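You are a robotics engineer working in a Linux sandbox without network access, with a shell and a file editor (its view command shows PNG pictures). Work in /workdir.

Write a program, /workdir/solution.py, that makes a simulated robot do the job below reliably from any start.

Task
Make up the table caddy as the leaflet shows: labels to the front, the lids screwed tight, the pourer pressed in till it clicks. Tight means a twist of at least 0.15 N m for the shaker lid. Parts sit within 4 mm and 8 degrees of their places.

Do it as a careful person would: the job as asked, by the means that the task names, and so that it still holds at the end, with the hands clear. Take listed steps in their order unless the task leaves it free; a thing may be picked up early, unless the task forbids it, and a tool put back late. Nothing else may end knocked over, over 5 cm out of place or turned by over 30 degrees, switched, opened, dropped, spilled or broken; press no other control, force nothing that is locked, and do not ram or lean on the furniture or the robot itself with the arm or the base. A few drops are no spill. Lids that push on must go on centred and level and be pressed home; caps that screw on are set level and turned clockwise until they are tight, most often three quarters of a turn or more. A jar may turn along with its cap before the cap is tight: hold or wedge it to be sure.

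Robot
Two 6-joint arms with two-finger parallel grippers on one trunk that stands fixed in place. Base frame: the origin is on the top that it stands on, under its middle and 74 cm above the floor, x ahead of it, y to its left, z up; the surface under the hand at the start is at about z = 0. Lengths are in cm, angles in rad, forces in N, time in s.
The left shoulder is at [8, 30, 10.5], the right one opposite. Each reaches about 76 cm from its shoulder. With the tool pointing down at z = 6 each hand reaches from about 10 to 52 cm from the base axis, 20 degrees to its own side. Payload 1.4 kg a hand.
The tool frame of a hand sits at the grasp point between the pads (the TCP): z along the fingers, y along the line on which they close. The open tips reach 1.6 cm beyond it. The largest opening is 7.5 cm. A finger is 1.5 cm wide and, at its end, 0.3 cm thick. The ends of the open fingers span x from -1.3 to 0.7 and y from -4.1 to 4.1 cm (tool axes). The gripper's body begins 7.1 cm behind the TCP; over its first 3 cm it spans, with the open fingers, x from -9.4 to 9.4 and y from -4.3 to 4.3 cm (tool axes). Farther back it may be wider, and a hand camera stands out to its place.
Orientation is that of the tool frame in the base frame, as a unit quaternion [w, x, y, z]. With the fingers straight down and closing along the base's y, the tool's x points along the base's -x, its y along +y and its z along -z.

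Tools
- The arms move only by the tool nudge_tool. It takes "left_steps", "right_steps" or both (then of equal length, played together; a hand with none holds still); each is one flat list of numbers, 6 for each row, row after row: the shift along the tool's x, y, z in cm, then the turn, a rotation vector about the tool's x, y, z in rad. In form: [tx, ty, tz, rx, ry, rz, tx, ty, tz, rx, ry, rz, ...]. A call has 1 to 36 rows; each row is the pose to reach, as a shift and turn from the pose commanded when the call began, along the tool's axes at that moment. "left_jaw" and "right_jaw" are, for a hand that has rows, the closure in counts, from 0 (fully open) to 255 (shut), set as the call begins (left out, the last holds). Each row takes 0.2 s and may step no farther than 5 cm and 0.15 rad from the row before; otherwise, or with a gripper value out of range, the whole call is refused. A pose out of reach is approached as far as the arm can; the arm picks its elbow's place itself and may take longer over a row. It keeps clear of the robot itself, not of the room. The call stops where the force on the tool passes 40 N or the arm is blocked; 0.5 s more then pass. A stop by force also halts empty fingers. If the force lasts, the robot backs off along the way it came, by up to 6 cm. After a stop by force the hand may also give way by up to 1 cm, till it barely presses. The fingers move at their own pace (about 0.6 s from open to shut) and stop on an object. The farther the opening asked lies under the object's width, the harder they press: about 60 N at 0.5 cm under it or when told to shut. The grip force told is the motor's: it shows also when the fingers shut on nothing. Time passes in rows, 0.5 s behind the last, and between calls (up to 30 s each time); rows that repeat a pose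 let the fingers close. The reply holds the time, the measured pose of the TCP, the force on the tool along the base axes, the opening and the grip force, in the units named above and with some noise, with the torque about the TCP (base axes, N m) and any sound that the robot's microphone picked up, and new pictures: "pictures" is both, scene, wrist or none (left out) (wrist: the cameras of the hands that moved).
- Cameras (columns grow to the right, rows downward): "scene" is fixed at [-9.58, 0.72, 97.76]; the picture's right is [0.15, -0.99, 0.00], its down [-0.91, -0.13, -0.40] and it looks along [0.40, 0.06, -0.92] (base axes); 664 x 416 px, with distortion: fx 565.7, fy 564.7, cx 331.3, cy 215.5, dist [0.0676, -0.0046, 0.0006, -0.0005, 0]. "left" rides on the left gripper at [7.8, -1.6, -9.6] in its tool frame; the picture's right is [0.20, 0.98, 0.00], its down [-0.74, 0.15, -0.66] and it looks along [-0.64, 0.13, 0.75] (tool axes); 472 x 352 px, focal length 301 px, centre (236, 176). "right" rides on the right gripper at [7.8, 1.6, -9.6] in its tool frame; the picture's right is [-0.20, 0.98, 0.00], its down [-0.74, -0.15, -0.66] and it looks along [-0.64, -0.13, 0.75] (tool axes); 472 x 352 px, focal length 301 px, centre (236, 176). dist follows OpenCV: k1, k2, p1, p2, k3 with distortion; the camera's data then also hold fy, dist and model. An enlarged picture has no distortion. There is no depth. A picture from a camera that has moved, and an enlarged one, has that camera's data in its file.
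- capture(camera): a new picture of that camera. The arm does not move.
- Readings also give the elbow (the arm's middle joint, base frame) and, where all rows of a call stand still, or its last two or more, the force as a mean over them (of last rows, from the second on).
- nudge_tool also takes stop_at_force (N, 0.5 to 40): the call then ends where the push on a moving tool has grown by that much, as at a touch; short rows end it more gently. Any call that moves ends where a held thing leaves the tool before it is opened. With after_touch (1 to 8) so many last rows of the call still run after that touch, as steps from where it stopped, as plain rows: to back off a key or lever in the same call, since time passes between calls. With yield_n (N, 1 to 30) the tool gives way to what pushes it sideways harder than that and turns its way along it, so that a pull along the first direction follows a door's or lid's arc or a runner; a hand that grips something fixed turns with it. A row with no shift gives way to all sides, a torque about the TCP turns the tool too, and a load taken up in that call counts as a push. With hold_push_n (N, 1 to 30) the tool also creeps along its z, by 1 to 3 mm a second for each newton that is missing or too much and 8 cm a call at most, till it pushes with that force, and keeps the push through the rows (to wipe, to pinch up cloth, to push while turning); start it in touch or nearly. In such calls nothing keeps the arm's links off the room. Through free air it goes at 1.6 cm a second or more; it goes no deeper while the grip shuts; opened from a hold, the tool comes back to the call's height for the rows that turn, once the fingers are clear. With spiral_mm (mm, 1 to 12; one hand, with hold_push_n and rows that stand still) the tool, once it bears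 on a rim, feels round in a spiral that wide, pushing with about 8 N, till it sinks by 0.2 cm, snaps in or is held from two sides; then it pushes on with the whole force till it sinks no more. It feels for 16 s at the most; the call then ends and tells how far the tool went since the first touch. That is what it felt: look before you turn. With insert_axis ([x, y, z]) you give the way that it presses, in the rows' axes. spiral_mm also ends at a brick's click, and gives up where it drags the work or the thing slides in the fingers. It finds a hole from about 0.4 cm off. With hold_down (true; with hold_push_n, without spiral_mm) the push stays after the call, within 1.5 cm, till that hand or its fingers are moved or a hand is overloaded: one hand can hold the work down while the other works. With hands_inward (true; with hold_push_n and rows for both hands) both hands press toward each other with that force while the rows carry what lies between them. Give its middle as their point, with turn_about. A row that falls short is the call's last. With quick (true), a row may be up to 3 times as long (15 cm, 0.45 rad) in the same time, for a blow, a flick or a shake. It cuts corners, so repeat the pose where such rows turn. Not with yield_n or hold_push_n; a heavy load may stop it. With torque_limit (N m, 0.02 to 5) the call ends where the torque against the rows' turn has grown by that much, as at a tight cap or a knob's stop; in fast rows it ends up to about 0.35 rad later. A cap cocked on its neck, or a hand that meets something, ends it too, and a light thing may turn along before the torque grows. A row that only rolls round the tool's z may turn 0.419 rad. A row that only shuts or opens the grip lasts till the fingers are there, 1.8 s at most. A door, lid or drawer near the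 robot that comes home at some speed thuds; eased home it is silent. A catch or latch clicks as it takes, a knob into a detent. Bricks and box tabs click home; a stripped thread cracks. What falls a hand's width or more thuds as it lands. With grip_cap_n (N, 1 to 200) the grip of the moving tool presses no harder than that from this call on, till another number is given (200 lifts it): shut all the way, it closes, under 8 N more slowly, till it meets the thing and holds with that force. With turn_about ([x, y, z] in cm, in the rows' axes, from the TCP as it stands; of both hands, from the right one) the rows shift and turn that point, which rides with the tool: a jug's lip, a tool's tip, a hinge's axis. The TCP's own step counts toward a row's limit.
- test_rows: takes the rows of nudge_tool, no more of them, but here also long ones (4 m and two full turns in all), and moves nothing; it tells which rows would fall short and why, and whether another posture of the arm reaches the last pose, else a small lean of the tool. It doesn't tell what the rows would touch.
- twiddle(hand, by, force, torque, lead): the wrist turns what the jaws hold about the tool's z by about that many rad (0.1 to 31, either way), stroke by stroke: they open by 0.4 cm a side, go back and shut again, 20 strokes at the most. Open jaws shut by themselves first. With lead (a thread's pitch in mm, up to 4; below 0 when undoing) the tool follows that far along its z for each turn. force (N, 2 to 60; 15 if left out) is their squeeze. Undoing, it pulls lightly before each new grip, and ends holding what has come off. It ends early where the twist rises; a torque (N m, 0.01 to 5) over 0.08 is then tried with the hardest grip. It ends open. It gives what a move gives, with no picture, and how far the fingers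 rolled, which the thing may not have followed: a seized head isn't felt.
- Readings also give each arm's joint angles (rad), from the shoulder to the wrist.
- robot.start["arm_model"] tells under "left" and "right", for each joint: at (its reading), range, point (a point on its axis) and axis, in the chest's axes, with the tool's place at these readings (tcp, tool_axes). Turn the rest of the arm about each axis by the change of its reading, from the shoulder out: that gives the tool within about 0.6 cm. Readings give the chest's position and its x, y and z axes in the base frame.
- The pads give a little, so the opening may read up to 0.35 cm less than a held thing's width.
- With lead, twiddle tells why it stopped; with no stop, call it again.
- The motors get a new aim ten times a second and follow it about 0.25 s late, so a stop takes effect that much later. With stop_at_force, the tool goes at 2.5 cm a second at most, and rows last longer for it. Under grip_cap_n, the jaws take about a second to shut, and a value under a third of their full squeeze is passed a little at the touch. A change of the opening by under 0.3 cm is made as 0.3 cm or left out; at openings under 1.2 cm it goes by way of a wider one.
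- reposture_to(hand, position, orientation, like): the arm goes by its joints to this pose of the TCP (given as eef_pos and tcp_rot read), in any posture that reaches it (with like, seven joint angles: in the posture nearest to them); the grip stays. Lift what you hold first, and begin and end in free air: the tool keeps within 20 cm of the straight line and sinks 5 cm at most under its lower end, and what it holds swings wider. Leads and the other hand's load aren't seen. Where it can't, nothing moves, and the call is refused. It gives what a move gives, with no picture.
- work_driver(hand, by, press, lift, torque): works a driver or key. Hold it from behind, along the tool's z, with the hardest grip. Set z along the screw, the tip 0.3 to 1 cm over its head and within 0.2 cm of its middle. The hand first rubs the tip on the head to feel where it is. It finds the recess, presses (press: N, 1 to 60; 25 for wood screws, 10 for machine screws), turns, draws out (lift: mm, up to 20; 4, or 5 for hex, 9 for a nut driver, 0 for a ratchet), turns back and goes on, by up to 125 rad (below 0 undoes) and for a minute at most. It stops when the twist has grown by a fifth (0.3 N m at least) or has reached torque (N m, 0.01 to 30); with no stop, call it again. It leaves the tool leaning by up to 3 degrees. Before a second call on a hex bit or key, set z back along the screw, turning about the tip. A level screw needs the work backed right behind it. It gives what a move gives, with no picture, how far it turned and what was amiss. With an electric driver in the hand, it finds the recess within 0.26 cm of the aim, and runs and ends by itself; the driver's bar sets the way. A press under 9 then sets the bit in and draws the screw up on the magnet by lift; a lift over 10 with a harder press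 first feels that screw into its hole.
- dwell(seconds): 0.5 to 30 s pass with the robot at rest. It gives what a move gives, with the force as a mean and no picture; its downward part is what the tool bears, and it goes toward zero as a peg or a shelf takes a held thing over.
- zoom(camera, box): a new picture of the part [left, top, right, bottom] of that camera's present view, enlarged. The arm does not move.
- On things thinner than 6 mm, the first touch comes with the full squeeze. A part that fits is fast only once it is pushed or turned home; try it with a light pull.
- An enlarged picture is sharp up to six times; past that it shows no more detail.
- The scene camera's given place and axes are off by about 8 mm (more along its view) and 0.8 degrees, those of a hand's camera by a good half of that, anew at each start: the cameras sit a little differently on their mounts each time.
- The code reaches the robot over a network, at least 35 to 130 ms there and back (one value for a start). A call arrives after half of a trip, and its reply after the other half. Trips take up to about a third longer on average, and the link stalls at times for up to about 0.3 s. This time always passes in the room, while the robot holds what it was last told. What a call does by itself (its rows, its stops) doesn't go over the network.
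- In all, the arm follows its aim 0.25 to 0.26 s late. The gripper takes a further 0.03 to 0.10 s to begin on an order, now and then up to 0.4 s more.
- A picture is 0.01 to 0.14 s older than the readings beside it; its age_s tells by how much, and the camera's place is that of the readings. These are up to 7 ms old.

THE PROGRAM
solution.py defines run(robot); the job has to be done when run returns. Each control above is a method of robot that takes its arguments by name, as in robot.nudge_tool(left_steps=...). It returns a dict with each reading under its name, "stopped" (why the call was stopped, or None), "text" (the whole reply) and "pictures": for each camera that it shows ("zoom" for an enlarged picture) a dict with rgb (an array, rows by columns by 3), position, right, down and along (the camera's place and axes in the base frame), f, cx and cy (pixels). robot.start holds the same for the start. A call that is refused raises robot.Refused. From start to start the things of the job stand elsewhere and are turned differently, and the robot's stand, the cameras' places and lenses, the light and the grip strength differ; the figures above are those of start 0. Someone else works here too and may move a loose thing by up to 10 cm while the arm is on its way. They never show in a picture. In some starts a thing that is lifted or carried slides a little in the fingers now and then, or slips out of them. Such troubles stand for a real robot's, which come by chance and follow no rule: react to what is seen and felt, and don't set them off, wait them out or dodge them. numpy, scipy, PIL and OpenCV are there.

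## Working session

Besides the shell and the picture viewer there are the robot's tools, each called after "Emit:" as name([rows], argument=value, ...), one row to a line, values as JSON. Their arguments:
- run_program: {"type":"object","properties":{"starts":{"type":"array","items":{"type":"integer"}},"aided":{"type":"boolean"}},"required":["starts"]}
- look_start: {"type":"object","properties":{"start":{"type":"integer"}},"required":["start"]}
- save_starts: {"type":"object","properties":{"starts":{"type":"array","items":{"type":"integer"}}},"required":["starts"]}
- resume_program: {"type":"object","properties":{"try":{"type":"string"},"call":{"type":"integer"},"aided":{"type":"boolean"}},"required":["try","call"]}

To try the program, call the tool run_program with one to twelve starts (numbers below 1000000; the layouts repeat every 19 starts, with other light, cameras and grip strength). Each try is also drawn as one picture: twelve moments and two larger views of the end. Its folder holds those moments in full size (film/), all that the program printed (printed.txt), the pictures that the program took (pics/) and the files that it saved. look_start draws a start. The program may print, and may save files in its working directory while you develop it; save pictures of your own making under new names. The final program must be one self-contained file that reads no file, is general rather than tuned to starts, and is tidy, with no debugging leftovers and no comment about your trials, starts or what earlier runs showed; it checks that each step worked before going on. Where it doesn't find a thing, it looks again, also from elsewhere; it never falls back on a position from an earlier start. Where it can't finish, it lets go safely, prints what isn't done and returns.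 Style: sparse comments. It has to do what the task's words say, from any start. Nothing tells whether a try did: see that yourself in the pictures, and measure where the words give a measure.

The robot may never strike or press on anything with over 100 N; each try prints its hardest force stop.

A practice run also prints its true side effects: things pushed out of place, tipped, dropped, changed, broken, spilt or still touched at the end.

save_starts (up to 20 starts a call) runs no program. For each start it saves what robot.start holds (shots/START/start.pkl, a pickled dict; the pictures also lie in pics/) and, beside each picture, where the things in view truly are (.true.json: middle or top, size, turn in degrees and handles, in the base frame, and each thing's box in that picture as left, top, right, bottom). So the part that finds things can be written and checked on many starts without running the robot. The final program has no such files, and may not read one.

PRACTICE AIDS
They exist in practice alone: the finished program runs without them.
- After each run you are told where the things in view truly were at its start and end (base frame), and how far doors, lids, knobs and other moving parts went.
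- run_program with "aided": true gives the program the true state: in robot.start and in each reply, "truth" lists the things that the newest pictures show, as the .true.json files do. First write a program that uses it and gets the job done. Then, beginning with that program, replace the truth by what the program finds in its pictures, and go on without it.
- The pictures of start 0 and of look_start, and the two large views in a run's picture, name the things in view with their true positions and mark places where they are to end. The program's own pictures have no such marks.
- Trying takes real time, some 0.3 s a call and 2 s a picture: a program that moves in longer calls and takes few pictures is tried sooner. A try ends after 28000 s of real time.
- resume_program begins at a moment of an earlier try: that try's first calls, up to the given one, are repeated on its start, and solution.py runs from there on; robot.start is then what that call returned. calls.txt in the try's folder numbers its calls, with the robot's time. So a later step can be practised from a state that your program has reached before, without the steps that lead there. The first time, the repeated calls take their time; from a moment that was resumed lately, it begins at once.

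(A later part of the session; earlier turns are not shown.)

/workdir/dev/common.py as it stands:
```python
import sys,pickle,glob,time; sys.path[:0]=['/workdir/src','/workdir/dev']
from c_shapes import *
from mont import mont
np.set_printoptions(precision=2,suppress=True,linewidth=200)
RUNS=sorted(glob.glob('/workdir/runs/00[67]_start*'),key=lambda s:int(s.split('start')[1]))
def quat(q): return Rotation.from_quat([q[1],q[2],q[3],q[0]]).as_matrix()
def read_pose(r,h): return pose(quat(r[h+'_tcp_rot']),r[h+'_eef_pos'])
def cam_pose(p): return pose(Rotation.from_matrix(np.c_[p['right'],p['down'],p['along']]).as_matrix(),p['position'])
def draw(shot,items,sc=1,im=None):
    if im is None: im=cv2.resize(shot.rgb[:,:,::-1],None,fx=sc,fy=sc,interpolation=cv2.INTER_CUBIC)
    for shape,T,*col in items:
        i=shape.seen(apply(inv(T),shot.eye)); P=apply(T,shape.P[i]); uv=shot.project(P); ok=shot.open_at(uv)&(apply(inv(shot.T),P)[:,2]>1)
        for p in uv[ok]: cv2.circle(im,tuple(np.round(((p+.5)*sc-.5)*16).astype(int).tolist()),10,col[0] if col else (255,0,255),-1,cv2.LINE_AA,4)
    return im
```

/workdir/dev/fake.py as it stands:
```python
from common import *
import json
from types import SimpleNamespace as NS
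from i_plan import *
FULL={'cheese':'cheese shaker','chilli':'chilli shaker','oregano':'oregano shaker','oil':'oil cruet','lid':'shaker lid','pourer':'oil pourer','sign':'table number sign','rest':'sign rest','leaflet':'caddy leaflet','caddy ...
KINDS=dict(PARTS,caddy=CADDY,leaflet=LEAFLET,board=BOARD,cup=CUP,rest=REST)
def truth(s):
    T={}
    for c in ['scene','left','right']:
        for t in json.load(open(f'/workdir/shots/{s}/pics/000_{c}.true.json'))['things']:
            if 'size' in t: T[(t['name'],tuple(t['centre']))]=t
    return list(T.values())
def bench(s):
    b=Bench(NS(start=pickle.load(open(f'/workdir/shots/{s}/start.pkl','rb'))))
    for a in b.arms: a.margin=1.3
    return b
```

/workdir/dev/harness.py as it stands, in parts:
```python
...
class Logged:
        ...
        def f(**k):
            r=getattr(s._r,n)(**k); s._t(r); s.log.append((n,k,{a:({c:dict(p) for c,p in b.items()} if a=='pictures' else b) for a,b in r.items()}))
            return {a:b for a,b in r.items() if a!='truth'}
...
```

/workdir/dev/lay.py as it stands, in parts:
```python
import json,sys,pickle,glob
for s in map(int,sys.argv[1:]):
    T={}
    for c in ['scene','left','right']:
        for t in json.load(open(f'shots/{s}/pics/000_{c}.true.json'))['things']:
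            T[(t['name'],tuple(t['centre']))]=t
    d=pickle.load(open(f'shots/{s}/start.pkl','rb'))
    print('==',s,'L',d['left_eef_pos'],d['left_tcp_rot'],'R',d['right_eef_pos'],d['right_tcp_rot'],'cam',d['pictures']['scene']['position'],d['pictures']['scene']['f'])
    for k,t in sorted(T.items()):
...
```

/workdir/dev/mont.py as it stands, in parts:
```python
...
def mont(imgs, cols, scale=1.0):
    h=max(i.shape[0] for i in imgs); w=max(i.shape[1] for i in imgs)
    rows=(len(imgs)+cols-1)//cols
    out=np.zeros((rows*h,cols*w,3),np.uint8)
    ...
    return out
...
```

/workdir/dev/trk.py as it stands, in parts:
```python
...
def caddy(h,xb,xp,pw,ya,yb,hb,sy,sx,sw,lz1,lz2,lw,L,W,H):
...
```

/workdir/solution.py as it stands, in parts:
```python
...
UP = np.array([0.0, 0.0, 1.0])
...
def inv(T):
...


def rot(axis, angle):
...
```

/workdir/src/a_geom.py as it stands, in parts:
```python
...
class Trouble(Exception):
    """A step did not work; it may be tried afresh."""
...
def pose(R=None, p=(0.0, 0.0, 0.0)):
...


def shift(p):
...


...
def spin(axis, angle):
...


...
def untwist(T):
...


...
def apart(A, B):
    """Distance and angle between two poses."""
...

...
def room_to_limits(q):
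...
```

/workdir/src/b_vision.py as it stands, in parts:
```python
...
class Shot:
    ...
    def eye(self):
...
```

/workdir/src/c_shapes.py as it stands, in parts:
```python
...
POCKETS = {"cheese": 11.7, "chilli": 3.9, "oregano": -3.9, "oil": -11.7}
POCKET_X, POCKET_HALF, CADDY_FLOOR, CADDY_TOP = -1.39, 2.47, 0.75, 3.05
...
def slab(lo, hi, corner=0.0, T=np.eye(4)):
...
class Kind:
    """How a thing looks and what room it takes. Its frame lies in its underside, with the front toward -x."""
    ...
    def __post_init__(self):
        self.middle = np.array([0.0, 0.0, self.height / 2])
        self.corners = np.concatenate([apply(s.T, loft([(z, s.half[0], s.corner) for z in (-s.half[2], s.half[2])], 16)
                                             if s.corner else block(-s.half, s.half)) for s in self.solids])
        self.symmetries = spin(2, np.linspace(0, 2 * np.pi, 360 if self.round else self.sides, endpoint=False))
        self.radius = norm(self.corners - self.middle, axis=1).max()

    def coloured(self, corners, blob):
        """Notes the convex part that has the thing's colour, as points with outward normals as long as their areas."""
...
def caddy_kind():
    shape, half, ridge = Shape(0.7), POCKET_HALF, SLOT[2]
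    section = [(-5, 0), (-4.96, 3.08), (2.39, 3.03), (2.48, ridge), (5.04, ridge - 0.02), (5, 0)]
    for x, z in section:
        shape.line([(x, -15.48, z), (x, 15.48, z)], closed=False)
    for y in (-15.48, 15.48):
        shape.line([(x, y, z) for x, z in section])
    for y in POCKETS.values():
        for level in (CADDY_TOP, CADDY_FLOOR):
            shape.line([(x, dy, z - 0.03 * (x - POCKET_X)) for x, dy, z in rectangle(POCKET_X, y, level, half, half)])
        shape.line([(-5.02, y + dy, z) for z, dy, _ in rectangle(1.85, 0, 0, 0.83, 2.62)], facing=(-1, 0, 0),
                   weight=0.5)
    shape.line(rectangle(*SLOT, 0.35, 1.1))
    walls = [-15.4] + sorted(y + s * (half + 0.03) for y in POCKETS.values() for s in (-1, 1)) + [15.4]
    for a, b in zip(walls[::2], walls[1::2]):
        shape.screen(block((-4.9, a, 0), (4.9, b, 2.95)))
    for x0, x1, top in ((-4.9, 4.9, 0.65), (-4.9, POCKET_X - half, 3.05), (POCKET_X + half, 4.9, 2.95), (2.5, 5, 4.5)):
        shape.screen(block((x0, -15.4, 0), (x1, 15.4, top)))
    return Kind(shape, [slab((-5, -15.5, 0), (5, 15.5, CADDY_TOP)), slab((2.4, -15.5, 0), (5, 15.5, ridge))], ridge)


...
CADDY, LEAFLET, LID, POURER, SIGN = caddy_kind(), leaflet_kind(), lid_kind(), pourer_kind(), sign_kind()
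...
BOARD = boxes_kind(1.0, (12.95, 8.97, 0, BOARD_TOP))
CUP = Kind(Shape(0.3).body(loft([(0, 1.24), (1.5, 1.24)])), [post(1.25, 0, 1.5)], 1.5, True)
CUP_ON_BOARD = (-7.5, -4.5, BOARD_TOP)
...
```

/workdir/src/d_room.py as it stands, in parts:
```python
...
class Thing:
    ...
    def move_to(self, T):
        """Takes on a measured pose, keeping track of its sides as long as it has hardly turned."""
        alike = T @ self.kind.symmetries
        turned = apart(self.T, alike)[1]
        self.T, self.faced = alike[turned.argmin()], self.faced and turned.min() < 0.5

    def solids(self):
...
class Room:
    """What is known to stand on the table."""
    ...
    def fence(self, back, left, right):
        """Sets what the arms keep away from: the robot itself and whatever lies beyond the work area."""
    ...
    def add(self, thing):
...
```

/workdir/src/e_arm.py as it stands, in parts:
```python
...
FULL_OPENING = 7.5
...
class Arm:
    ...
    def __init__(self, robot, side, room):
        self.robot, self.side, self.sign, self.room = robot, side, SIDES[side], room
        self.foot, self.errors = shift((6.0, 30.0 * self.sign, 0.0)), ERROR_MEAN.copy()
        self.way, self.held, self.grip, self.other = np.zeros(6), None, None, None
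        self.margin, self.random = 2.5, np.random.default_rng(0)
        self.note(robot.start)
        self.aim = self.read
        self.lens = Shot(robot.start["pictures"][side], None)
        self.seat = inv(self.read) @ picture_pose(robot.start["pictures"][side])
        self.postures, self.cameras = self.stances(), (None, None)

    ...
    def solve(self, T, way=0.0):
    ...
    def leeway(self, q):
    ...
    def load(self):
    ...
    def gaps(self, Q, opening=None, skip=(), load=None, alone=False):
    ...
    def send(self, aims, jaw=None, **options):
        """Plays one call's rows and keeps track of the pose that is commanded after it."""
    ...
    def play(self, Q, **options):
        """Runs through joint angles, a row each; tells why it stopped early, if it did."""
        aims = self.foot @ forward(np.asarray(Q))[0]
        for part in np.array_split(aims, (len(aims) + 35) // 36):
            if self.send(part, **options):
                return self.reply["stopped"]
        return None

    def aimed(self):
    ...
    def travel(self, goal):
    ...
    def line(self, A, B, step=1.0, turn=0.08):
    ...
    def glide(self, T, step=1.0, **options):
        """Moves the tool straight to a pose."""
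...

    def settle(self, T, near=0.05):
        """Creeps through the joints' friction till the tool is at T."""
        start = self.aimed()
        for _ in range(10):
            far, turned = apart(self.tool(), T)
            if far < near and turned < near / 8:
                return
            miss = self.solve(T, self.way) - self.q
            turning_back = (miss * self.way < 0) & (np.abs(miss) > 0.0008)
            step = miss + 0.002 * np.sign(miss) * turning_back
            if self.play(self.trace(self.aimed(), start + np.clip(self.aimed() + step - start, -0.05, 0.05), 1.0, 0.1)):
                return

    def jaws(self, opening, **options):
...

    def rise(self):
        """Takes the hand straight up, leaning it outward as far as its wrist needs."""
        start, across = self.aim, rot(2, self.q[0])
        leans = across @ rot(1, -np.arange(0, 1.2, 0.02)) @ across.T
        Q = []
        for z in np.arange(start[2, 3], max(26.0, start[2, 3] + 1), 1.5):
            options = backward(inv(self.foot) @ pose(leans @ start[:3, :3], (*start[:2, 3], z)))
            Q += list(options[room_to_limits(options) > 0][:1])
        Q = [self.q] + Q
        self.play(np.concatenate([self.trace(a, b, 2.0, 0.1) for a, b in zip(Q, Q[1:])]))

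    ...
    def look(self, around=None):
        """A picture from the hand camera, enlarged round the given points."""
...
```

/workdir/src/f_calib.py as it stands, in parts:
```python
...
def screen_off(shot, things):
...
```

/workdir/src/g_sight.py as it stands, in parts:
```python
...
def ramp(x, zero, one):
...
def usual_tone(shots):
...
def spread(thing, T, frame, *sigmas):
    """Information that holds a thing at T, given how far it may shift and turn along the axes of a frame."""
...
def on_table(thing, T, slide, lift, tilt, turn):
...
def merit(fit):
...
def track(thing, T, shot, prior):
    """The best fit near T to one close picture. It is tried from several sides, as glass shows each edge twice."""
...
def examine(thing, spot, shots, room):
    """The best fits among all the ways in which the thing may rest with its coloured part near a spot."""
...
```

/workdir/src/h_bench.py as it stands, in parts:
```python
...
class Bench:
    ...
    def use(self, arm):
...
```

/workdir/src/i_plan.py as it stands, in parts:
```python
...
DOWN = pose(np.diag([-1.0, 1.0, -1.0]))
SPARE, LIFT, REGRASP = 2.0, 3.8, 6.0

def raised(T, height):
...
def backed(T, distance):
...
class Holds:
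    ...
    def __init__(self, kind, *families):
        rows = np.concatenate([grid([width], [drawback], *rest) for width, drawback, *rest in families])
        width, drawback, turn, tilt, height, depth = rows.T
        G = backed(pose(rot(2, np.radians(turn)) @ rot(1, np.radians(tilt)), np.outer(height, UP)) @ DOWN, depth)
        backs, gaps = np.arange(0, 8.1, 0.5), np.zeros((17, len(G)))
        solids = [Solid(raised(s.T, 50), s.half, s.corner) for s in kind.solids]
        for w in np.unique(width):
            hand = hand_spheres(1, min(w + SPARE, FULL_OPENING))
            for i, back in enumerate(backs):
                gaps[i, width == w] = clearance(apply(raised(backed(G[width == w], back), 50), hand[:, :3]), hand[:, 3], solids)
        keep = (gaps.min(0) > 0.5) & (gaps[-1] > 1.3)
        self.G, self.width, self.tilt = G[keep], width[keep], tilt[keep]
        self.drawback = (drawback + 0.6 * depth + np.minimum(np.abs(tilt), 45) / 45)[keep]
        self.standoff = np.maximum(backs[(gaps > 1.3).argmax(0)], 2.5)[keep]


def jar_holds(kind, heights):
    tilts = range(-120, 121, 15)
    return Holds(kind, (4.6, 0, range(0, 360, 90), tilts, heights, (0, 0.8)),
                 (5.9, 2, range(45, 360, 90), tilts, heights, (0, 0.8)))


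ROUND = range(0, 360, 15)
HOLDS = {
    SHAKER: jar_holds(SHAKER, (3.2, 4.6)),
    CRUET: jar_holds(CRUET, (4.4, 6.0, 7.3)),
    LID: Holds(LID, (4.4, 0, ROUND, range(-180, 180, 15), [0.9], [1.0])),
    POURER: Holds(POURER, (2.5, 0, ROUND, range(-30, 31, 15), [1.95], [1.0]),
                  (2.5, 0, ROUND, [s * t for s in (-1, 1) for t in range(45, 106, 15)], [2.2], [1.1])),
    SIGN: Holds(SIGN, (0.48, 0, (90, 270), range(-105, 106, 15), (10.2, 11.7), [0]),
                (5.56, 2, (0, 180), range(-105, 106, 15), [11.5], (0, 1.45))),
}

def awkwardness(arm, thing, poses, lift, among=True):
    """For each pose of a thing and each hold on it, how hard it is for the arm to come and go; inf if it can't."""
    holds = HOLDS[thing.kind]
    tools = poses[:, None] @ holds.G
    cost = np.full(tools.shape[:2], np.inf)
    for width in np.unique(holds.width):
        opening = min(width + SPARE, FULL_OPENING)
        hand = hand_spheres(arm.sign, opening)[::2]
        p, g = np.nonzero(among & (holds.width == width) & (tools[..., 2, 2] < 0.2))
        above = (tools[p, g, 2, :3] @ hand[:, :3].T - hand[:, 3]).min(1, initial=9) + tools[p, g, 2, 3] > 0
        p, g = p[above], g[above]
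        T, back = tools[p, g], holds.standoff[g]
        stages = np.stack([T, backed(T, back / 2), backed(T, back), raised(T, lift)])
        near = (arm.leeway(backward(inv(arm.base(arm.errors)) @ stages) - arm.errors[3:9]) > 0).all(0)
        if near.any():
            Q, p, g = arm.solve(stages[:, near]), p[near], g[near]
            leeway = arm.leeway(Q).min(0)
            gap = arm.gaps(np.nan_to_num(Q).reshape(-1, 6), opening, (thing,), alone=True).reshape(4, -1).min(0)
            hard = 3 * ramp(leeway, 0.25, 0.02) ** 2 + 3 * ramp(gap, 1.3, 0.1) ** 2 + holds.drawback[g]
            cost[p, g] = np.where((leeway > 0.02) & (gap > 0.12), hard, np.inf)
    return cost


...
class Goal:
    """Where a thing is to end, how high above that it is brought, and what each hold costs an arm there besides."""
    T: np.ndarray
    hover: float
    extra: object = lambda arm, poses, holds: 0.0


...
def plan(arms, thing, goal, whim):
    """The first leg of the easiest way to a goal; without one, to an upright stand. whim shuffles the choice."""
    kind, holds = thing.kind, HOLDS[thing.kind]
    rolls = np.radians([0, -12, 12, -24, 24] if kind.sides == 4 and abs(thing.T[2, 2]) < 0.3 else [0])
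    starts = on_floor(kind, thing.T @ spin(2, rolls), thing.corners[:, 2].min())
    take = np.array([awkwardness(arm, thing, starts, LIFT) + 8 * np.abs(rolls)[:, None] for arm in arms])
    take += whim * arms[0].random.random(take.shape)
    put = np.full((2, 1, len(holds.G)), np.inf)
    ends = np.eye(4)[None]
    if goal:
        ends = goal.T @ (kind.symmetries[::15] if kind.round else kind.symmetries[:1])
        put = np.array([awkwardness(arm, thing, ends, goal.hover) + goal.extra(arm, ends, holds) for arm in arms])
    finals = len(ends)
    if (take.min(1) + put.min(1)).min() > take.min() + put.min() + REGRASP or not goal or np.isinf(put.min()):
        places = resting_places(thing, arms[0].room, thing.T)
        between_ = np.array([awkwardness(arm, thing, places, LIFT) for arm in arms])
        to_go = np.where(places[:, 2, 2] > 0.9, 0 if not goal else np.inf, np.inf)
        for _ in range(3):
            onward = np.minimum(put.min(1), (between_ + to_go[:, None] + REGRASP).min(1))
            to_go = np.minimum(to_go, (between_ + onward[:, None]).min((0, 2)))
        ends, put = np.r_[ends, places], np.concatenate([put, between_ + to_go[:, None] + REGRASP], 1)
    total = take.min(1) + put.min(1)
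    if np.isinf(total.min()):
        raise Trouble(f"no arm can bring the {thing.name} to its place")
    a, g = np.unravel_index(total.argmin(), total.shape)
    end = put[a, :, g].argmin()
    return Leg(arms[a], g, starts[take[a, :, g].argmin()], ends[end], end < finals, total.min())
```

```bash
cd /workdir && export OMP_NUM_THREADS=1 OPENBLAS_NUM_THREADS=1 && python - <<'E'
def sub(f,a,b):
    s=open(f).read(); assert a in s,(f,a); open(f,'w').write(s.replace(a,b,1))
sub('src/i_plan.py',"ends = goal.T @ (kind.symmetries[::15] if kind.round else kind.symmetries[:1])","ends = goal.T @ kind.symmetries[:1 if thing.faced else None:15 if kind.round else 1]")
sub('src/i_plan.py',"+ goal.extra(arm, ends, holds) for","+ goal.extra(arm) for")
sub('src/i_plan.py',"lambda arm, poses, holds: 0.0","lambda arm: 0.0")
sub('src/i_plan.py',"def awkwardness(arm, thing, poses, lift, among=True):","def awkwardness(arm, thing, poses, lift, among=True):")
sub('src/e_arm.py','''    def settle(self, T, near=0.05):
        """Creeps through the joints' friction till the tool is at T."""
        start = self.aimed()
        for _ in range(10):''','''    def settle(self, T, near=0.05, tries=10):
        """Creeps through the joints' friction till the tool is at T."""
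        start = self.aimed()
        for _ in range(tries):''')
sub('src/e_arm.py','''            if self.send(part, **options):
                return self.reply["stopped"]
        return None''','''            stopped = self.send(part, **options)
            if stopped:
                return stopped
        return None''')
sub('src/d_room.py','''        alike = T @ self.kind.symmetries
        turned = apart(self.T, alike)[1]
        self.T, self.faced = alike[turned.argmin()], self.faced and turned.min() < 0.5
''','''        T = self.alike(T)
        self.T, self.faced = T, self.faced and apart(self.T, T)[1] < 0.5

    def alike(self, T):
        """Of the poses that look like T, the one nearest to its own."""
        poses = T @ self.kind.symmetries
        return poses[apart(self.T, poses)[1].argmin()]
''')
E
cat > src/j_hands.py <<'E'
from i_plan import *  # BUILD


# ---------------------------------------------------------------- handling things

class Hands(Bench):
    """Taking, carrying and setting down, each checked by sight."""

    def glance(self, arm):
        return screen_off(arm.look(), [thing for thing in self.room.things if thing is not arm.held])

    def pick(self, thing, leg):
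        arm, holds = self.use(leg.arm), HOLDS[thing.kind]
        G, width, standoff = holds.G[leg.hold], holds.width[leg.hold], holds.standoff[leg.hold]
        arm.jaws(min(width + SPARE + 3 * apart(thing.T, leg.start)[1], FULL_OPENING))
        Q = arm.solve(backed(leg.start @ G, standoff + np.array([3, 2, 1, 0])))
        good = (arm.leeway(Q) > 0.03) & (arm.gaps(np.nan_to_num(Q)) > arm.margin)
        arm.travel(Q[good.argmax() if good.any() else -1])
        shot = self.glance(arm)
        fit = coloured(thing, track(thing, thing.T, shot, on_table(thing, thing.T, 0.4, 0.2, 0.015, 0.05)), [shot])
        say("   pregrasp %.2f %.2f %.0f" % (merit(fit), fit.colour, fit.amount), fit.T[:3, 3] - thing.T[:3, 3], shot=shot, fits=[(thing, fit.T)])  # DEBUG
        if merit(fit) < 0.5 or fit.colour < 0.25:
            raise Trouble(f"the {thing.name} is no longer where it was")
        T = fit.T @ inv(thing.T) @ leg.start @ G
        arm.glide(backed(T, standoff))
        arm.settle(backed(T, standoff), 0.15, 2)
        if arm.glide(T, 0.8) or apart(arm.tool(), T)[0] > 0.7:
            arm.glide(backed(T, standoff))
            raise Trouble(f"the hand met something on its way to the {thing.name}")
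        arm.settle(T, 0.08, 4)
        arm.jaws(0)
        say("   shut", arm=arm, T=T)  # DEBUG
        if not -0.45 < arm.opening - width < 0.25:
            self.release(arm, width, standoff)
            raise Trouble(f"the jaws did not close well on the {thing.name}")
        arm.held, arm.grip, arm.hold = thing, inv(G), leg.hold
        stopped = arm.glide(raised(T, LIFT + 0.3), 0.7)
        if stopped:
            raise Trouble(f"the {thing.name} could not be lifted: {stopped}")
        self.check_hold(arm)

    def check_hold(self, arm):
        """Measures how a thing sits in the fingers; gives the picture."""
        thing = arm.held
        if arm.emptied():
            raise Trouble(f"the {thing.name} slipped out of the fingers")
        shot = self.glance(arm)
        tool = arm.tool(shot.q, shot.way)
        T = tool @ arm.grip
        for scale in (1, 3):
            prior = spread(thing, T, tool, 0.2 * scale, 0.06, 0.2 * scale, 0.012, 0.05 * scale, 0.012)
            fit = coloured(thing, track(thing, T, shot, prior), [shot])
            say("   hold %.2f %.2f %.0f" % (merit(fit), fit.colour, fit.amount), untwist(inv(tool) @ fit.T @ inv(arm.grip)) * (1, 1, 1, 57, 57, 57), shot=shot, fits=[(thing, fit.T)])  # DEBUG
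            if merit(fit) > 0.55:
                arm.grip, thing.T = inv(tool) @ fit.T, fit.T
                return shot
        raise Trouble(f"the {thing.name} cannot be made out in the fingers")

    def poise(self, arm, T, hover, locate):
        """Carries a thing to a height over its place T, which locate finds anew in each picture.

        Gives the tool's pose for that place.
        """
        arm.travel(arm.solve(raised(T @ inv(arm.grip), hover)))
        for _ in range(5):
            T = locate(self.check_hold(arm))
            tool = (arm.held.alike(T) if arm.held.kind.round else T) @ inv(arm.grip)
            far, turned = apart(arm.tool(), raised(tool, hover))
            say("   poise", arm=arm, T=raised(tool, hover))  # DEBUG
            if far < 0.3 and turned < 0.025:
                return tool
            if arm.gaps(arm.line(arm.tool(), tool)[-1:])[0] < 0.05 or arm.glide(raised(tool, hover)):
                break
            arm.settle(raised(tool, hover), 0.1, 3)
        raise Trouble(f"the {arm.held.name} could not be brought over its place")

    def feed(self, arm, tool, depth, pitch):
        """Feels a thing into an opening whose rim it meets at depth over the tool pose; gives that pose, corrected."""
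        for k in range(13):
            T = shift(pitch * np.sqrt(k) * np.array([np.cos(2.4 * k), np.sin(2.4 * k), 0])) @ tool
            arm.settle(raised(T, depth + 0.35), 0.04)
            say("   over", arm=arm, T=raised(T, depth + 0.35))  # DEBUG
            for step in (0.05, -0.3, -0.7):
                arm.settle(raised(T, depth + step), 0, 1)
                say("   feed", arm=arm, T=raised(T, depth + step))  # DEBUG
            if arm.emptied():
                break
            if arm.tool()[2, 3] < T[2, 3] + depth - 0.42:
                return T
        raise Trouble(f"the {arm.held.name} does not go in")

    def release(self, arm, width, standoff):
        arm.held = None
        arm.jaws(min(width + SPARE - 0.4, FULL_OPENING))
        arm.withdraw(standoff)

    def let_go(self, arm, T):
        """Leaves the held thing at T."""
        holds, thing = HOLDS[arm.held.kind], arm.held
        self.release(arm, holds.width[arm.hold], holds.standoff[arm.hold] + 0.5)
        thing.T = T

    def set_down(self, arm, T):
        tool = self.poise(arm, T, 2.0, lambda shot: T)
        arm.glide(raised(tool, 0.4), 0.5)
        arm.settle(raised(tool, 0.4), 0.1, 2)
        arm.settle(raised(tool, -0.2), 0, 1)
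        say("   down", arm=arm, T=tool)  # DEBUG
        self.let_go(arm, T)

    def spot_caddy(self, shot):
        fit = track(self.caddy, self.caddy.T, shot, spread(self.caddy, self.caddy.T, self.caddy.T, 0.3, 0.3, 0.15, 0.006, 0.006, 0.015))
        say("   caddy %.2f %.0f" % (fit.support, fit.amount), untwist(inv(self.caddy.T) @ fit.T) * (1, 1, 1, 57, 57, 57), shot=shot, fits=[(self.caddy, fit.T)])  # DEBUG
        if fit.support < 0.55 or fit.amount < 30:
            raise Trouble("the caddy is no longer where it was")
        return fit.T
E
python - <<'E'
def sub(f,a,b):
    s=open(f).read(); assert a in s,(f,a); open(f,'w').write(s.replace(a,b,1))
sub('/workdir/src/e_arm.py','''    def rise(self):''','''    def emptied(self):
        return self.opening < 0.55 * self.clasp

    def withdraw(self, distance):
        """Draws the hand back along its fingers, as far as it can go."""
        T = self.tool(self.aimed())
        Q = self.line(T, T @ shift(-distance * UP), 0.7)
        Q = Q[np.cumprod(room_to_limits(Q) > -0.02) > 0]
        if len(Q):
            self.play(np.r_[Q, Q[-1:]])

    def rise(self):''')
sub('/workdir/src/e_arm.py','''        self.way, self.held, self.grip, self.other = np.zeros(6), None, None, None
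''','''        self.way, self.other = np.zeros(6), None
        self.held = self.grip = self.hold = self.clasp = None
''')
sub('/workdir/src/j_hands.py','arm.held, arm.grip, arm.hold = thing, inv(G), leg.hold','arm.held, arm.grip, arm.hold, arm.clasp = thing, inv(G), leg.hold, arm.opening')
sub('/workdir/src/c_shapes.py','''    return Kind(shape, [slab((-5, -15.5, 0)''','''    return Kind(shape, [slab((-5, -15.5, 0)''')
sub('/workdir/src/c_shapes.py','''        self.middle = np.array([0.0, 0.0, self.height / 2])''','''        self.middle = self.heart = np.array([0.0, 0.0, self.height / 2])''')
E
cat > dev/pl.py <<'E'
from fake import *
rng=np.random.default_rng(int(sys.argv[1]))
def stroke(arm,p):
    headings=-np.arange(0,4*np.pi,.05); ok=np.flatnonzero(arm.leeway(arm.solve(pose(rot(2,headings),p)@DOWN))>.03)
    return headings[max(np.split(ok,np.flatnonzero(np.diff(ok)>1)+1),key=len)]
for s in map(int,sys.argv[2:]):
    b=bench(s); room=b.room; tt=truth(s)
    if s in(0,1,3,5,6,7,9,10,11,12,13,15,17,18): tt=[t for t in pickle.load(open(glob.glob(f'/workdir/runs/00[67]_start{s}/log.pkl')[0],'rb'))[0]['things'] if 'size' in t]
    for t in tt:
        n=[k for k,v in FULL.items() if t['name'].endswith(v)]
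        if not n: continue
        n=n[0]; k=KINDS[n]; R=rot(2,np.radians(t['yaw']+90))
        if t['tilt']>60: R=rot(2,rng.uniform(0,7))@rot(1,np.pi/2)@rot(2,np.pi/2*rng.integers(4)+(np.pi/4 if t['centre'][2]>2.8 else 0))
        T=pose(R,t['centre']-R@k.middle)
        if n in('board','caddy','leaflet'): T[2,3]=0
        if 3<t['tilt']<60: T[2,3]=.8
        th=room.add(Thing(n,k,T,not k.round))
        if t['name'].startswith('grey'): room.add(Thing('cup',CUP,T@shift(CUP_ON_BOARD)))
    C=room['caddy'].T; x,y=C[:2,3]; room.fence(x+36,y+63,y-76); out=[]
    def go(th,goal):
        t=time.time(); o=th.name+':'
        try:
            for _ in range(4):
                leg=plan(b.arms,th,goal,0); H=HOLDS[th.kind]; o+=' %s%.0f/%.0f(%.1f)'%(leg.arm.side[0],H.tilt[leg.hold],H.width[leg.hold],leg.cost); th.T=leg.end
                if leg.final: break
        except Trouble as e: o+=' FAIL'
        th.T=goal.T; out.append(o+(' %.0fs'%(time.time()-t) if time.time()-t>1 else ''))
    for n in('cheese','chilli','oregano'): go(room[n],Goal(C@shift((POCKET_X,POCKETS[n],1)),3))
    lids=sorted([t for t in room.things if t.kind is LID],key=lambda t:-t.T[1,3])
    for n,l in zip(('cheese','chilli','oregano'),lids):
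        T=raised(room[n].T,7.6); go(l,Goal(T,1.3,lambda arm:np.where(HOLDS[LID].tilt==0,(lambda r:4*ramp(r,3.5,1) if r>.9 else np.inf)(.05*len(stroke(arm,T[:3,3]+1.9*UP))),np.inf)))
    go(room['oil'],Goal(C@shift((POCKET_X,POCKETS['oil'],1)),3)); go(room['pourer'],Goal(raised(room['oil'].T,11.05),2.2)); go(room['sign'],Goal(C@shift((3.76,0,1)),4.5))
    print(s,' | '.join(out))
E
python dev/pl.py 0 0 1 3 4 5 6 7 9 > v/j.txt & python dev/pl.py 0 10 11 12 13 15 17 18 > v/c.txt; wait; cat v/j.txt v/c.txt
```

```text
0 cheese: l0/5(2.6) | chilli: l0/5(0.5) | oregano: r-15/5(4.3) | lid: l0/4(3.6) 1s | lid: l0/4(3.8) 2s | lid: r0/4(4.4) 2s | oil: r0/5(2.5) | pourer: r-15/2(2.2) | sign: r-30/6(5.3)
1 cheese: l0/5(0.5) | chilli: l-15/5(1.1) | oregano: r0/5(2.9) | lid: l0/4(4.0) 1s | lid: l0/4(9.0) 2s | lid: r0/4(4.5) 2s | oil: r-60/5(11.6) r0/5(1.3) 15s | pourer: r-15/2(2.3) 1s | sign: r-30/6(5.3)
3 cheese: l0/5(0.3) | chilli: l0/5(0.3) | oregano: r-15/5(5.4) | lid: l0/4(3.5) 1s | lid: l0/4(3.6) 2s | lid: l0/4(5.8) 2s | oil: r-105/5(19.0) l45/5(10.0) l-15/5(0.7) 24s | pourer: r-15/2(2.3) 1s | sign: r-30/0(4.6)
4 cheese: l0/5(2.6) | chilli: l0/5(0.3) | oregano: r0/5(6.8) l0/5(0.4) 7s | lid: l0/4(3.5) 1s | lid: l0/4(3.6) 2s | lid: r0/4(15.4) l0/4(4.0) 11s | oil: l-30/5(1.3) | pourer: r-15/2(2.3) 1s | sign: l-45/0(3.4)
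5 cheese: l0/5(0.8) | chilli: l-15/5(3.3) | oregano: r-30/5(6.6) | lid: l0/4(4.0) 1s | lid: l0/4(9.0) 2s | lid: r0/4(4.5) 2s | oil: r-15/5(1.8) | pourer: FAIL 1s | sign: r-30/6(5.3)
6 cheese: l0/5(0.8) | chilli: l0/6(5.5) | oregano: r-120/5(18.1) r-60/5(8.5) 19s | lid: l0/4(3.6) 2s | lid: l0/4(4.3) 2s | lid: r0/4(3.9) 2s | oil: r-60/5(9.8) r0/5(0.7) 14s | pourer: r-15/2(2.2) 1s | sign: r-30/6(5.3)
7 cheese: l0/5(2.7) | chilli: l-15/5(1.9) | oregano: r0/5(1.1) | lid: l0/4(4.0) 2s | lid: l0/4(9.0) 2s | lid: r0/4(4.5) 2s | oil: r45/5(9.6) r-15/5(0.7) 16s | pourer: r-15/2(2.2) 1s | sign: r-30/6(5.3)
9 cheese: l0/5(1.9) | chilli: l-105/5(19.5) l-60/5(10.6) l0/5(0.4) 22s | oregano: r-15/5(3.4) | lid: l0/4(3.6) 1s | lid: l0/4(3.9) 2s | lid: r0/4(18.7) l0/4(7.3) 12s | oil: r-15/5(1.7) | pourer: r-15/2(2.7) 1s | sign: r-60/6(6.0)
10 cheese: l0/5(2.6) | chilli: l45/5(11.3) l0/5(1.1) 10s | oregano: r-15/5(5.1) | lid: l0/4(3.7) 1s | lid: l0/4(4.3) 2s | lid: r0/4(9.6) 2s | oil: r0/5(3.7) | pourer: r-15/2(2.3) 1s | sign: r-30/6(5.8)
11 cheese: l0/5(0.5) | chilli: l0/6(6.0) | oregano: r-15/5(1.1) | lid: l0/4(4.0) 2s | lid: l0/4(9.0) 2s | lid: r0/4(4.5) 2s | oil: r-60/5(17.2) r-15/5(0.8) 14s | pourer: r-15/2(2.3) 1s | sign: r-30/6(5.3)
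12 cheese: l-105/5(15.5) l-60/5(4.9) 8s | chilli: l0/5(1.0) | oregano: r-15/5(5.0) | lid: l0/4(3.7) 1s | lid: l0/4(4.3) 2s | lid: r0/4(9.6) 2s | oil: r-120/6(21.6) r-60/6(8.8) 15s | pourer: r-15/2(2.4) 1s | sign: r-30/6(5.8)
13 cheese: l-15/5(1.1) | chilli: l-15/5(1.1) | oregano: r60/5(18.1) r-60/5(7.4) 10s | lid: l0/4(3.6) 1s | lid: l0/4(3.6) 1s | lid: l0/4(3.8) 2s | oil: r-30/5(1.3) | pourer: FAIL | sign: l-30/6(6.7)
15 cheese: r-30/5(1.8) | chilli: l-15/5(3.8) | oregano: r0/5(2.6) | lid: FAIL 7s | lid: r0/4(4.2) 2s | lid: r0/4(3.7) 2s | oil: r-15/5(0.7) | pourer: r-105/2(16.6) l-90/2(4.2) 5s | sign: r-30/6(5.3)
17 cheese: l-15/5(4.2) | chilli: l-15/5(1.1) | oregano: r0/5(1.2) | lid: l0/4(4.0) 1s | lid: l0/4(9.0) 2s | lid: r0/4(4.5) 2s | oil: r-15/5(1.4) | pourer: FAIL 1s | sign: r-30/6(5.3)
18 cheese: l-15/5(1.1) | chilli: l-15/5(1.1) | oregano: r-15/5(1.9) | lid: l0/4(3.6) 1s | lid: l0/4(3.9) 2s | lid: r0/4(18.7) l0/4(7.3) 12s | oil: r-120/6(24.7) l-60/6(12.7) r-15/5(0.7) 32s | pourer: r-90/2(4.4) 1s | sign: l-45/0(3.1)
```

```bash
cd /workdir && export OMP_NUM_THREADS=1 OPENBLAS_NUM_THREADS=1 && python dev/lay.py 5 13 17 | grep -E "==|pourer|grey|rest|oil c|oregano" | cut -c1-120; python dev/lay.py 15 | cut -c1-120
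```

```text
== 5 L [39.71, 29.65, 11.8] [-0.007, 0.001, 1.0, -0.003] R [39.7, -29.64, 12.3] [-0.011, 0.0, 1.0, 0.003] cam [ 4.   60.
   grey parts board [36.6, -29.2, 1.1] y -87.0 t 0 [0.0, 2.3] 
   oil cruet [45.6, -30.9, 7.1] y -15.0 t 0 [0.8, 13.4] 
   oil pourer [29.5, -31.0, 2.0] y 57.0 t 90 [0.6, 3.5] 
   oregano shaker [47.8, -21.9, 4.9] y 103.0 t 0 [0.8, 9.0] 
   sign rest [36.1, -29.2, 2.6] y -87.0 t 0 [0.8, 4.3] 
== 13 L [19.13, 52.85, 11.67] [0.0, 0.0, 1.0, 0.004] R [39.74, -29.68, 12.24] [-0.011, 0.0, 1.0, 0.003] cam [-37.82 -51.
   grey parts board [33.1, -10.4, 1.1] y -98.0 t 0 [0.0, 2.3] 
   oil cruet [30.7, -18.8, 7.1] y -10.0 t 0 [0.8, 13.4] 
   oil pourer [23.4, -12.4, 2.0] y -21.0 t 90 [0.6, 3.5] 
   oregano shaker [49.6, 2.1, 2.3] y -89.0 t 90 [0.0, 4.6] 
   sign rest [32.6, -10.4, 2.6] y -98.0 t 0 [0.8, 4.3] 
== 17 L [39.77, 29.64, 11.81] [-0.005, 0.0, 1.0, -0.003] R [39.68, -29.95, 12.37] [-0.01, 0.004, 1.0, 0.001] cam [-11.47
   grey parts board [36.7, -30.0, 1.1] y -90.0 t 0 [0.0, 2.3] 
   oil cruet [42.5, -37.7, 7.1] y 98.0 t 0 [0.8, 13.4] 
   oil pourer [29.2, -31.6, 2.0] y -123.0 t 90 [0.7, 3.4] 
   oregano shaker [46.2, -26.8, 4.9] y 15.0 t 0 [0.8, 9.0] 
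   sign rest [36.2, -30.0, 2.6] y -90.0 t 0 [0.8, 4.3] 
== 15 L [39.68, 29.62, 11.67] [-0.007, 0.001, 1.0, -0.003] R [17.71, -53.32, 12.13] [-0.002, 0.001, 1.0, -0.003] cam [-1
   caddy leaflet [62.8, -9.4, 13.3] y -92.0 t 0 [0.0, 26.5] 
   cheese shaker [45.6, 8.0, 4.9] y -20.0 t 0 [0.8, 9.0] 
   chilli shaker [38.6, 12.7, 4.9] y 62.0 t 0 [0.8, 9.0] 
   grey parts board [32.6, -41.2, 1.1] y -91.0 t 0 [0.0, 2.3] 
   oil cruet [38.6, -48.1, 7.1] y -81.0 t 0 [0.8, 13.4] 
   oil pourer [23.3, -42.0, 2.0] y -79.0 t 90 [0.6, 3.5] 
   oregano shaker [42.8, -30.6, 4.6] y 90.0 t 20 [-0.1, 9.2] 
   shaker lid [24.7, -36.5, 1.7] y -91.0 t 0 [0.8, 2.7] 
   shaker lid [26.6, 8.7, 1.7] y 81.0 t 0 [0.8, 2.7] 
   shaker lid [30.1, 21.1, 1.7] y -97.0 t 0 [0.8, 2.7] 
   sign rest [32.1, -41.1, 2.6] y -91.0 t 0 [0.8, 4.3] 
   table caddy [37.7, -12.0, 2.5] y -90.0 t 0 [0.0, 5.0] 
   table number sign [32.1, -41.1, 8.4] y -91.0 t 0 [1.3, 15.5] 
   white parts board [35.5, 16.2, 0.4] y -97.0 t 0 [0.0, 0.8] 
```

```bash
cd /workdir && export OMP_NUM_THREADS=1 OPENBLAS_NUM_THREADS=1 && cat > dev/p10.py <<'E'
from fake import *
from data import load
ims=[]
for run in ('007_start5','006_start13','007_start17'):
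    th,S=load('/workdir/runs/'+run); t=[t for t in th if t['name']=='oil pourer'][0]
    ss=[s for s in S if 'pourer' in s.tag]
    for s in ss: s.arm=NS(tint=usual_tone([x for x in S if x.h==s.h and x.tag=='survey']))
    p=Thing('pourer',POURER,np.eye(4)); room=Room(); room.add(Thing('board',BOARD,shift(np.array(t['centre'])*(1,1,0))))
    f=examine(p,np.array(t['centre']),ss,room)[0]
    for d in ((1,0,0),(-1,0,0),(0,1,0),(0,-1,0)): f=max(f,examine(p,np.array(t['centre'])+1.5*np.array(d),ss,room)[0],key=merit)
    print(run,merit(f),f.T[:3,2],f.T[:3,3],t['centre'],t['yaw'])
    ims+=[draw(s,[(POURER.shape,f.T)]) for s in [s for s in ss if not s.tag.startswith('zoom')][:2]]
cv2.imwrite('v/a.png',mont(ims,2,1))
E
python dev/p10.py
```

```text
007_start5 0.8219334242092493 [-0.84  0.54  0.  ] [ 32.09 -32.61   1.95] [29.5, -31.0, 2.0] 57.0
006_start13 0.8019338790084234 [-0.35 -0.94  0.  ] [24.51 -9.45  1.96] [23.4, -12.4, 2.0] -21.0
007_start17 0.7985773458780824 [-0.83  0.55  0.  ] [ 31.8  -33.3    1.97] [29.2, -31.6, 2.0] -123.0
```

View /workdir/v/a.png

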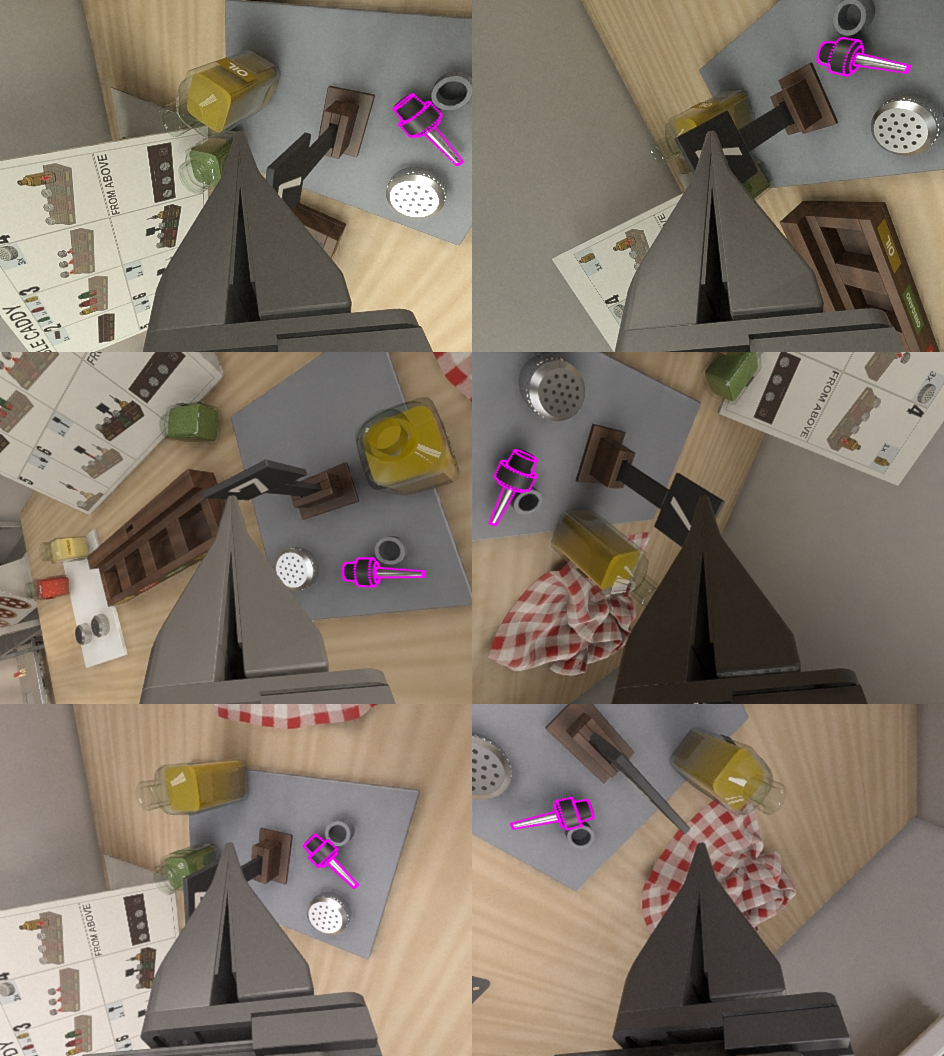

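```bash
cd /workdir && export OMP_NUM_THREADS=1 OPENBLAS_NUM_THREADS=1 && python - <<'E'
def sub(f,a,b):
    s=open(f).read(); assert a in s,(f,a); open(f,'w').write(s.replace(a,b,1))
f='src/i_plan.py'
sub(f,"SPARE, LIFT, REGRASP = 2.0, 3.8, 6.0","SPARE, LIFT, REGRASP = 1.6, 3.8, 6.0")
sub(f,"keep = (gaps.min(0) > 0.5) & (gaps[-1] > 1.3)","keep = (gaps.min(0) > 0.2) & (gaps[-1] > 1.3)")
sub(f,"self.G, self.width, self.tilt = G[keep], width[keep], tilt[keep]","self.G, self.width, self.tilt, self.usual = G[keep], width[keep], tilt[keep], drawback[keep] < 2")
sub(f,"(5.9, 2, range(45","(5.9, 4, range(45")
sub(f,"range(-180, 180, 15), [0.9], [1.0])","range(-180, 180, 15), [0.95], [1.13])")
sub(f,"""[2.2], [1.1])),
""","""[2.2], [1.1]),
                  (0.66, 2, ROUND, (-105, -90, -75, -60, 60, 75, 90, 105), (4.4, 5.2), [1.0]),
                  (1.7, 2, ROUND, (-105, -90, -75, 75, 90, 105), [0.0], [1.1])),
""")
sub(f,"(5.56, 2, (0, 180)","(5.56, 1.9, (0, 180)")
sub(f,"between_ = np.array([awkwardness(arm, thing, places, LIFT) for arm in arms])","""among = holds.usual | np.isfinite(take).any((0, 1)) & np.isinf(take[..., holds.usual]).all()
        rest = np.array([awkwardness(arm, thing, places, LIFT, among) for arm in arms])""")
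s=open(f).read().replace('between_','rest'); open(f,'w').write(s)
E
cat > src/k_job.py <<'E'
from j_hands import *  # BUILD


# ---------------------------------------------------------------- the job

LID_TOUCH, LID_HOME, PLUG, CRUET_LIP, SIGN_FOOT = 7.6, 7.0, 1.2, 12.25, 1.0


def stroke(arm, T, G):
    """The longest run of tool poses by which an arm can turn a lid at T clockwise with the hold G."""
    tools = T @ spin(2, -np.arange(0, 4 * np.pi, 0.05)) @ G
    good = np.flatnonzero(np.minimum(arm.leeway(arm.solve(tools)), arm.leeway(arm.solve(raised(tools, 1.0)))) > 0.03)
    return tools[max(np.split(good, np.flatnonzero(np.diff(good) > 1) + 1), key=len)]


def stroke_costs(arm, T):
    holds = HOLDS[LID]
    cost = np.full(len(holds.G), np.inf)
    for tilt in (-30, -15, 0, 15):
        angle = 0.05 * len(stroke(arm, T, holds.G[holds.tilt == tilt][0]))
        cost[holds.tilt == tilt] = 5 * ramp(angle, 4, 1) + abs(tilt) / 30 if angle > 0.9 else np.inf
    return cost
E
python - <<'E'
s=open('/workdir/dev/pl.py').read()
s=s.replace("from fake import *","from fake import *\nfrom k_job import *")
a=s.index('def stroke'); b=s.index('for s in map')
s=s[:a]+s[b:]
s=s.replace("lambda arm:np.where(HOLDS[LID].tilt==0,(lambda r:4*ramp(r,3.5,1) if r>.9 else np.inf)(.05*len(stroke(arm,T[:3,3]+1.9*UP))),np.inf)","lambda arm:stroke_costs(arm,T)")
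s=s.replace("        T=pose(R,t['centre']-R@k.middle)","        if t['tilt']>60 and n=='pourer': R=rot(2,np.radians({5:147,13:-111,17:147,15:191,18:11}[s]))@rot(1,np.pi/2)\n        if t['tilt']>60 and (s,n) in AX: R=rot(2,np.radians(AX[s,n]))@rot(1,np.pi/2)@rot(2,np.pi/2*rng.integers(4)+(np.pi/4 if t['centre'][2]>2.8 else 0))\n        T=pose(R,t['centre']-R@k.middle)")
s=s.replace("for s in map","AX={(12,'oil'):0,(12,'cheese'):-2,(7,'oil'):-22,(18,'oil'):0,(13,'oregano'):58}\nfor s in map")
s=s.replace("Goal(raised(room['oil'].T,11.05),2.2)","Goal(raised(room['oil'].T,11.05),2.2,lambda arm:np.where(HOLDS[POURER].usual,0,np.inf))")
open('/workdir/dev/pl.py','w').write(s)
E
python dev/pl.py 1 0 1 5 7 9 17 > v/j.txt & python dev/pl.py 1 10 12 13 15 18 > v/c.txt; wait; cat v/j.txt v/c.txt
```

```text
0 cheese: l0/5(1.9) | chilli: l0/5(1.6) | oregano: r-15/5(3.1) | lid: l0/4(3.2) 1s | lid: l0/4(3.4) 2s | lid: r-15/4(5.1) 2s | oil: r0/5(3.2) | pourer: r-15/2(2.9) 2s | sign: r-30/6(5.1)
1 cheese: l-15/5(1.1) | chilli: l-15/5(1.1) | oregano: r-15/5(4.4) | lid: l0/4(3.7) 1s | lid: l-15/4(5.8) 2s | lid: r-15/4(5.1) 2s | oil: r45/5(9.8) r-15/5(0.7) 8s | pourer: r-15/2(2.9) 3s | sign: r-30/6(5.1)
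5 cheese: l0/5(2.1) | chilli: l-15/5(2.7) | oregano: r-30/5(5.8) | lid: l0/4(3.7) 1s | lid: l-15/4(5.8) 2s | lid: r-15/4(5.1) 2s | oil: r-30/5(2.0) | pourer: r60/1(21.3) l-90/2(4.5) 9s | sign: r-30/6(5.1)
7 cheese: l0/5(2.6) | chilli: l-15/5(3.5) | oregano: r-15/5(2.6) | lid: l0/4(3.7) 1s | lid: l-15/4(5.8) 2s | lid: r-15/4(5.1) 2s | oil: r-120/5(18.4) l45/5(9.5) r-15/5(0.7) 15s | pourer: r-15/2(2.9) 2s | sign: r-30/6(5.1)
9 cheese: l-15/5(1.9) | chilli: l45/5(9.9) l0/5(1.1) 5s | oregano: r-15/5(3.1) | lid: l0/4(3.3) 1s | lid: l0/4(3.6) 2s | lid: l-15/4(5.5) 2s | oil: r-15/5(1.8) | pourer: r-15/2(3.4) 2s | sign: r-60/6(5.8)
17 cheese: l0/5(4.8) | chilli: l-15/5(1.1) | oregano: r0/5(3.5) | lid: l0/4(3.7) 1s | lid: l-15/4(5.8) 2s | lid: r-15/4(5.1) 2s | oil: r-15/5(1.6) | pourer: r60/1(21.3) l-90/2(4.5) 10s | sign: r-30/6(5.1)
10 cheese: l0/5(2.0) | chilli: l45/5(10.7) r-30/5(1.8) 5s | oregano: r-15/5(5.9) | lid: l0/4(3.4) 1s | lid: l0/4(4.0) 2s | lid: r-15/4(6.1) 2s | oil: r0/5(4.6) | pourer: r-15/2(3.0) 3s | sign: r-30/6(5.6)
12 cheese: l-105/5(20.7) l-60/5(11.8) l0/5(0.9) 9s | chilli: l-15/5(1.1) | oregano: r15/5(7.8) l-15/5(1.1) 4s | lid: l0/4(3.4) 1s | lid: l0/4(4.0) 2s | lid: r-15/4(6.1) 2s | oil: FAIL 6s | pourer: r-15/2(3.0) 3s | sign: r-30/6(5.6)
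13 cheese: l-15/5(1.6) | chilli: l-15/5(1.6) | oregano: r-120/5(18.6) l45/5(9.7) l0/5(0.9) 10s | lid: l0/4(3.2) 1s | lid: l0/4(3.2) 2s | lid: l0/4(3.4) 2s | oil: r-30/5(1.3) | pourer: l-105/2(20.3) l-90/2(4.8) 9s | sign: l-30/6(6.5)
15 cheese: r-30/5(1.8) | chilli: l-15/5(5.0) | oregano: r0/5(2.3) | lid: l-15/4(6.3) 1s | lid: r0/4(3.9) 2s | lid: r0/4(3.3) 1s | oil: r-15/5(0.7) | pourer: r45/2(6.6) 2s | sign: r-30/6(5.1)
18 cheese: l-15/5(1.1) | chilli: l-15/5(1.1) | oregano: r-15/5(3.9) | lid: l0/4(3.3) 1s | lid: l0/4(3.6) 2s | lid: l-15/4(5.7) 2s | oil: FAIL 6s | pourer: r-90/2(19.3) r-90/2(4.5) 9s | sign: l-45/0(3.1)
```

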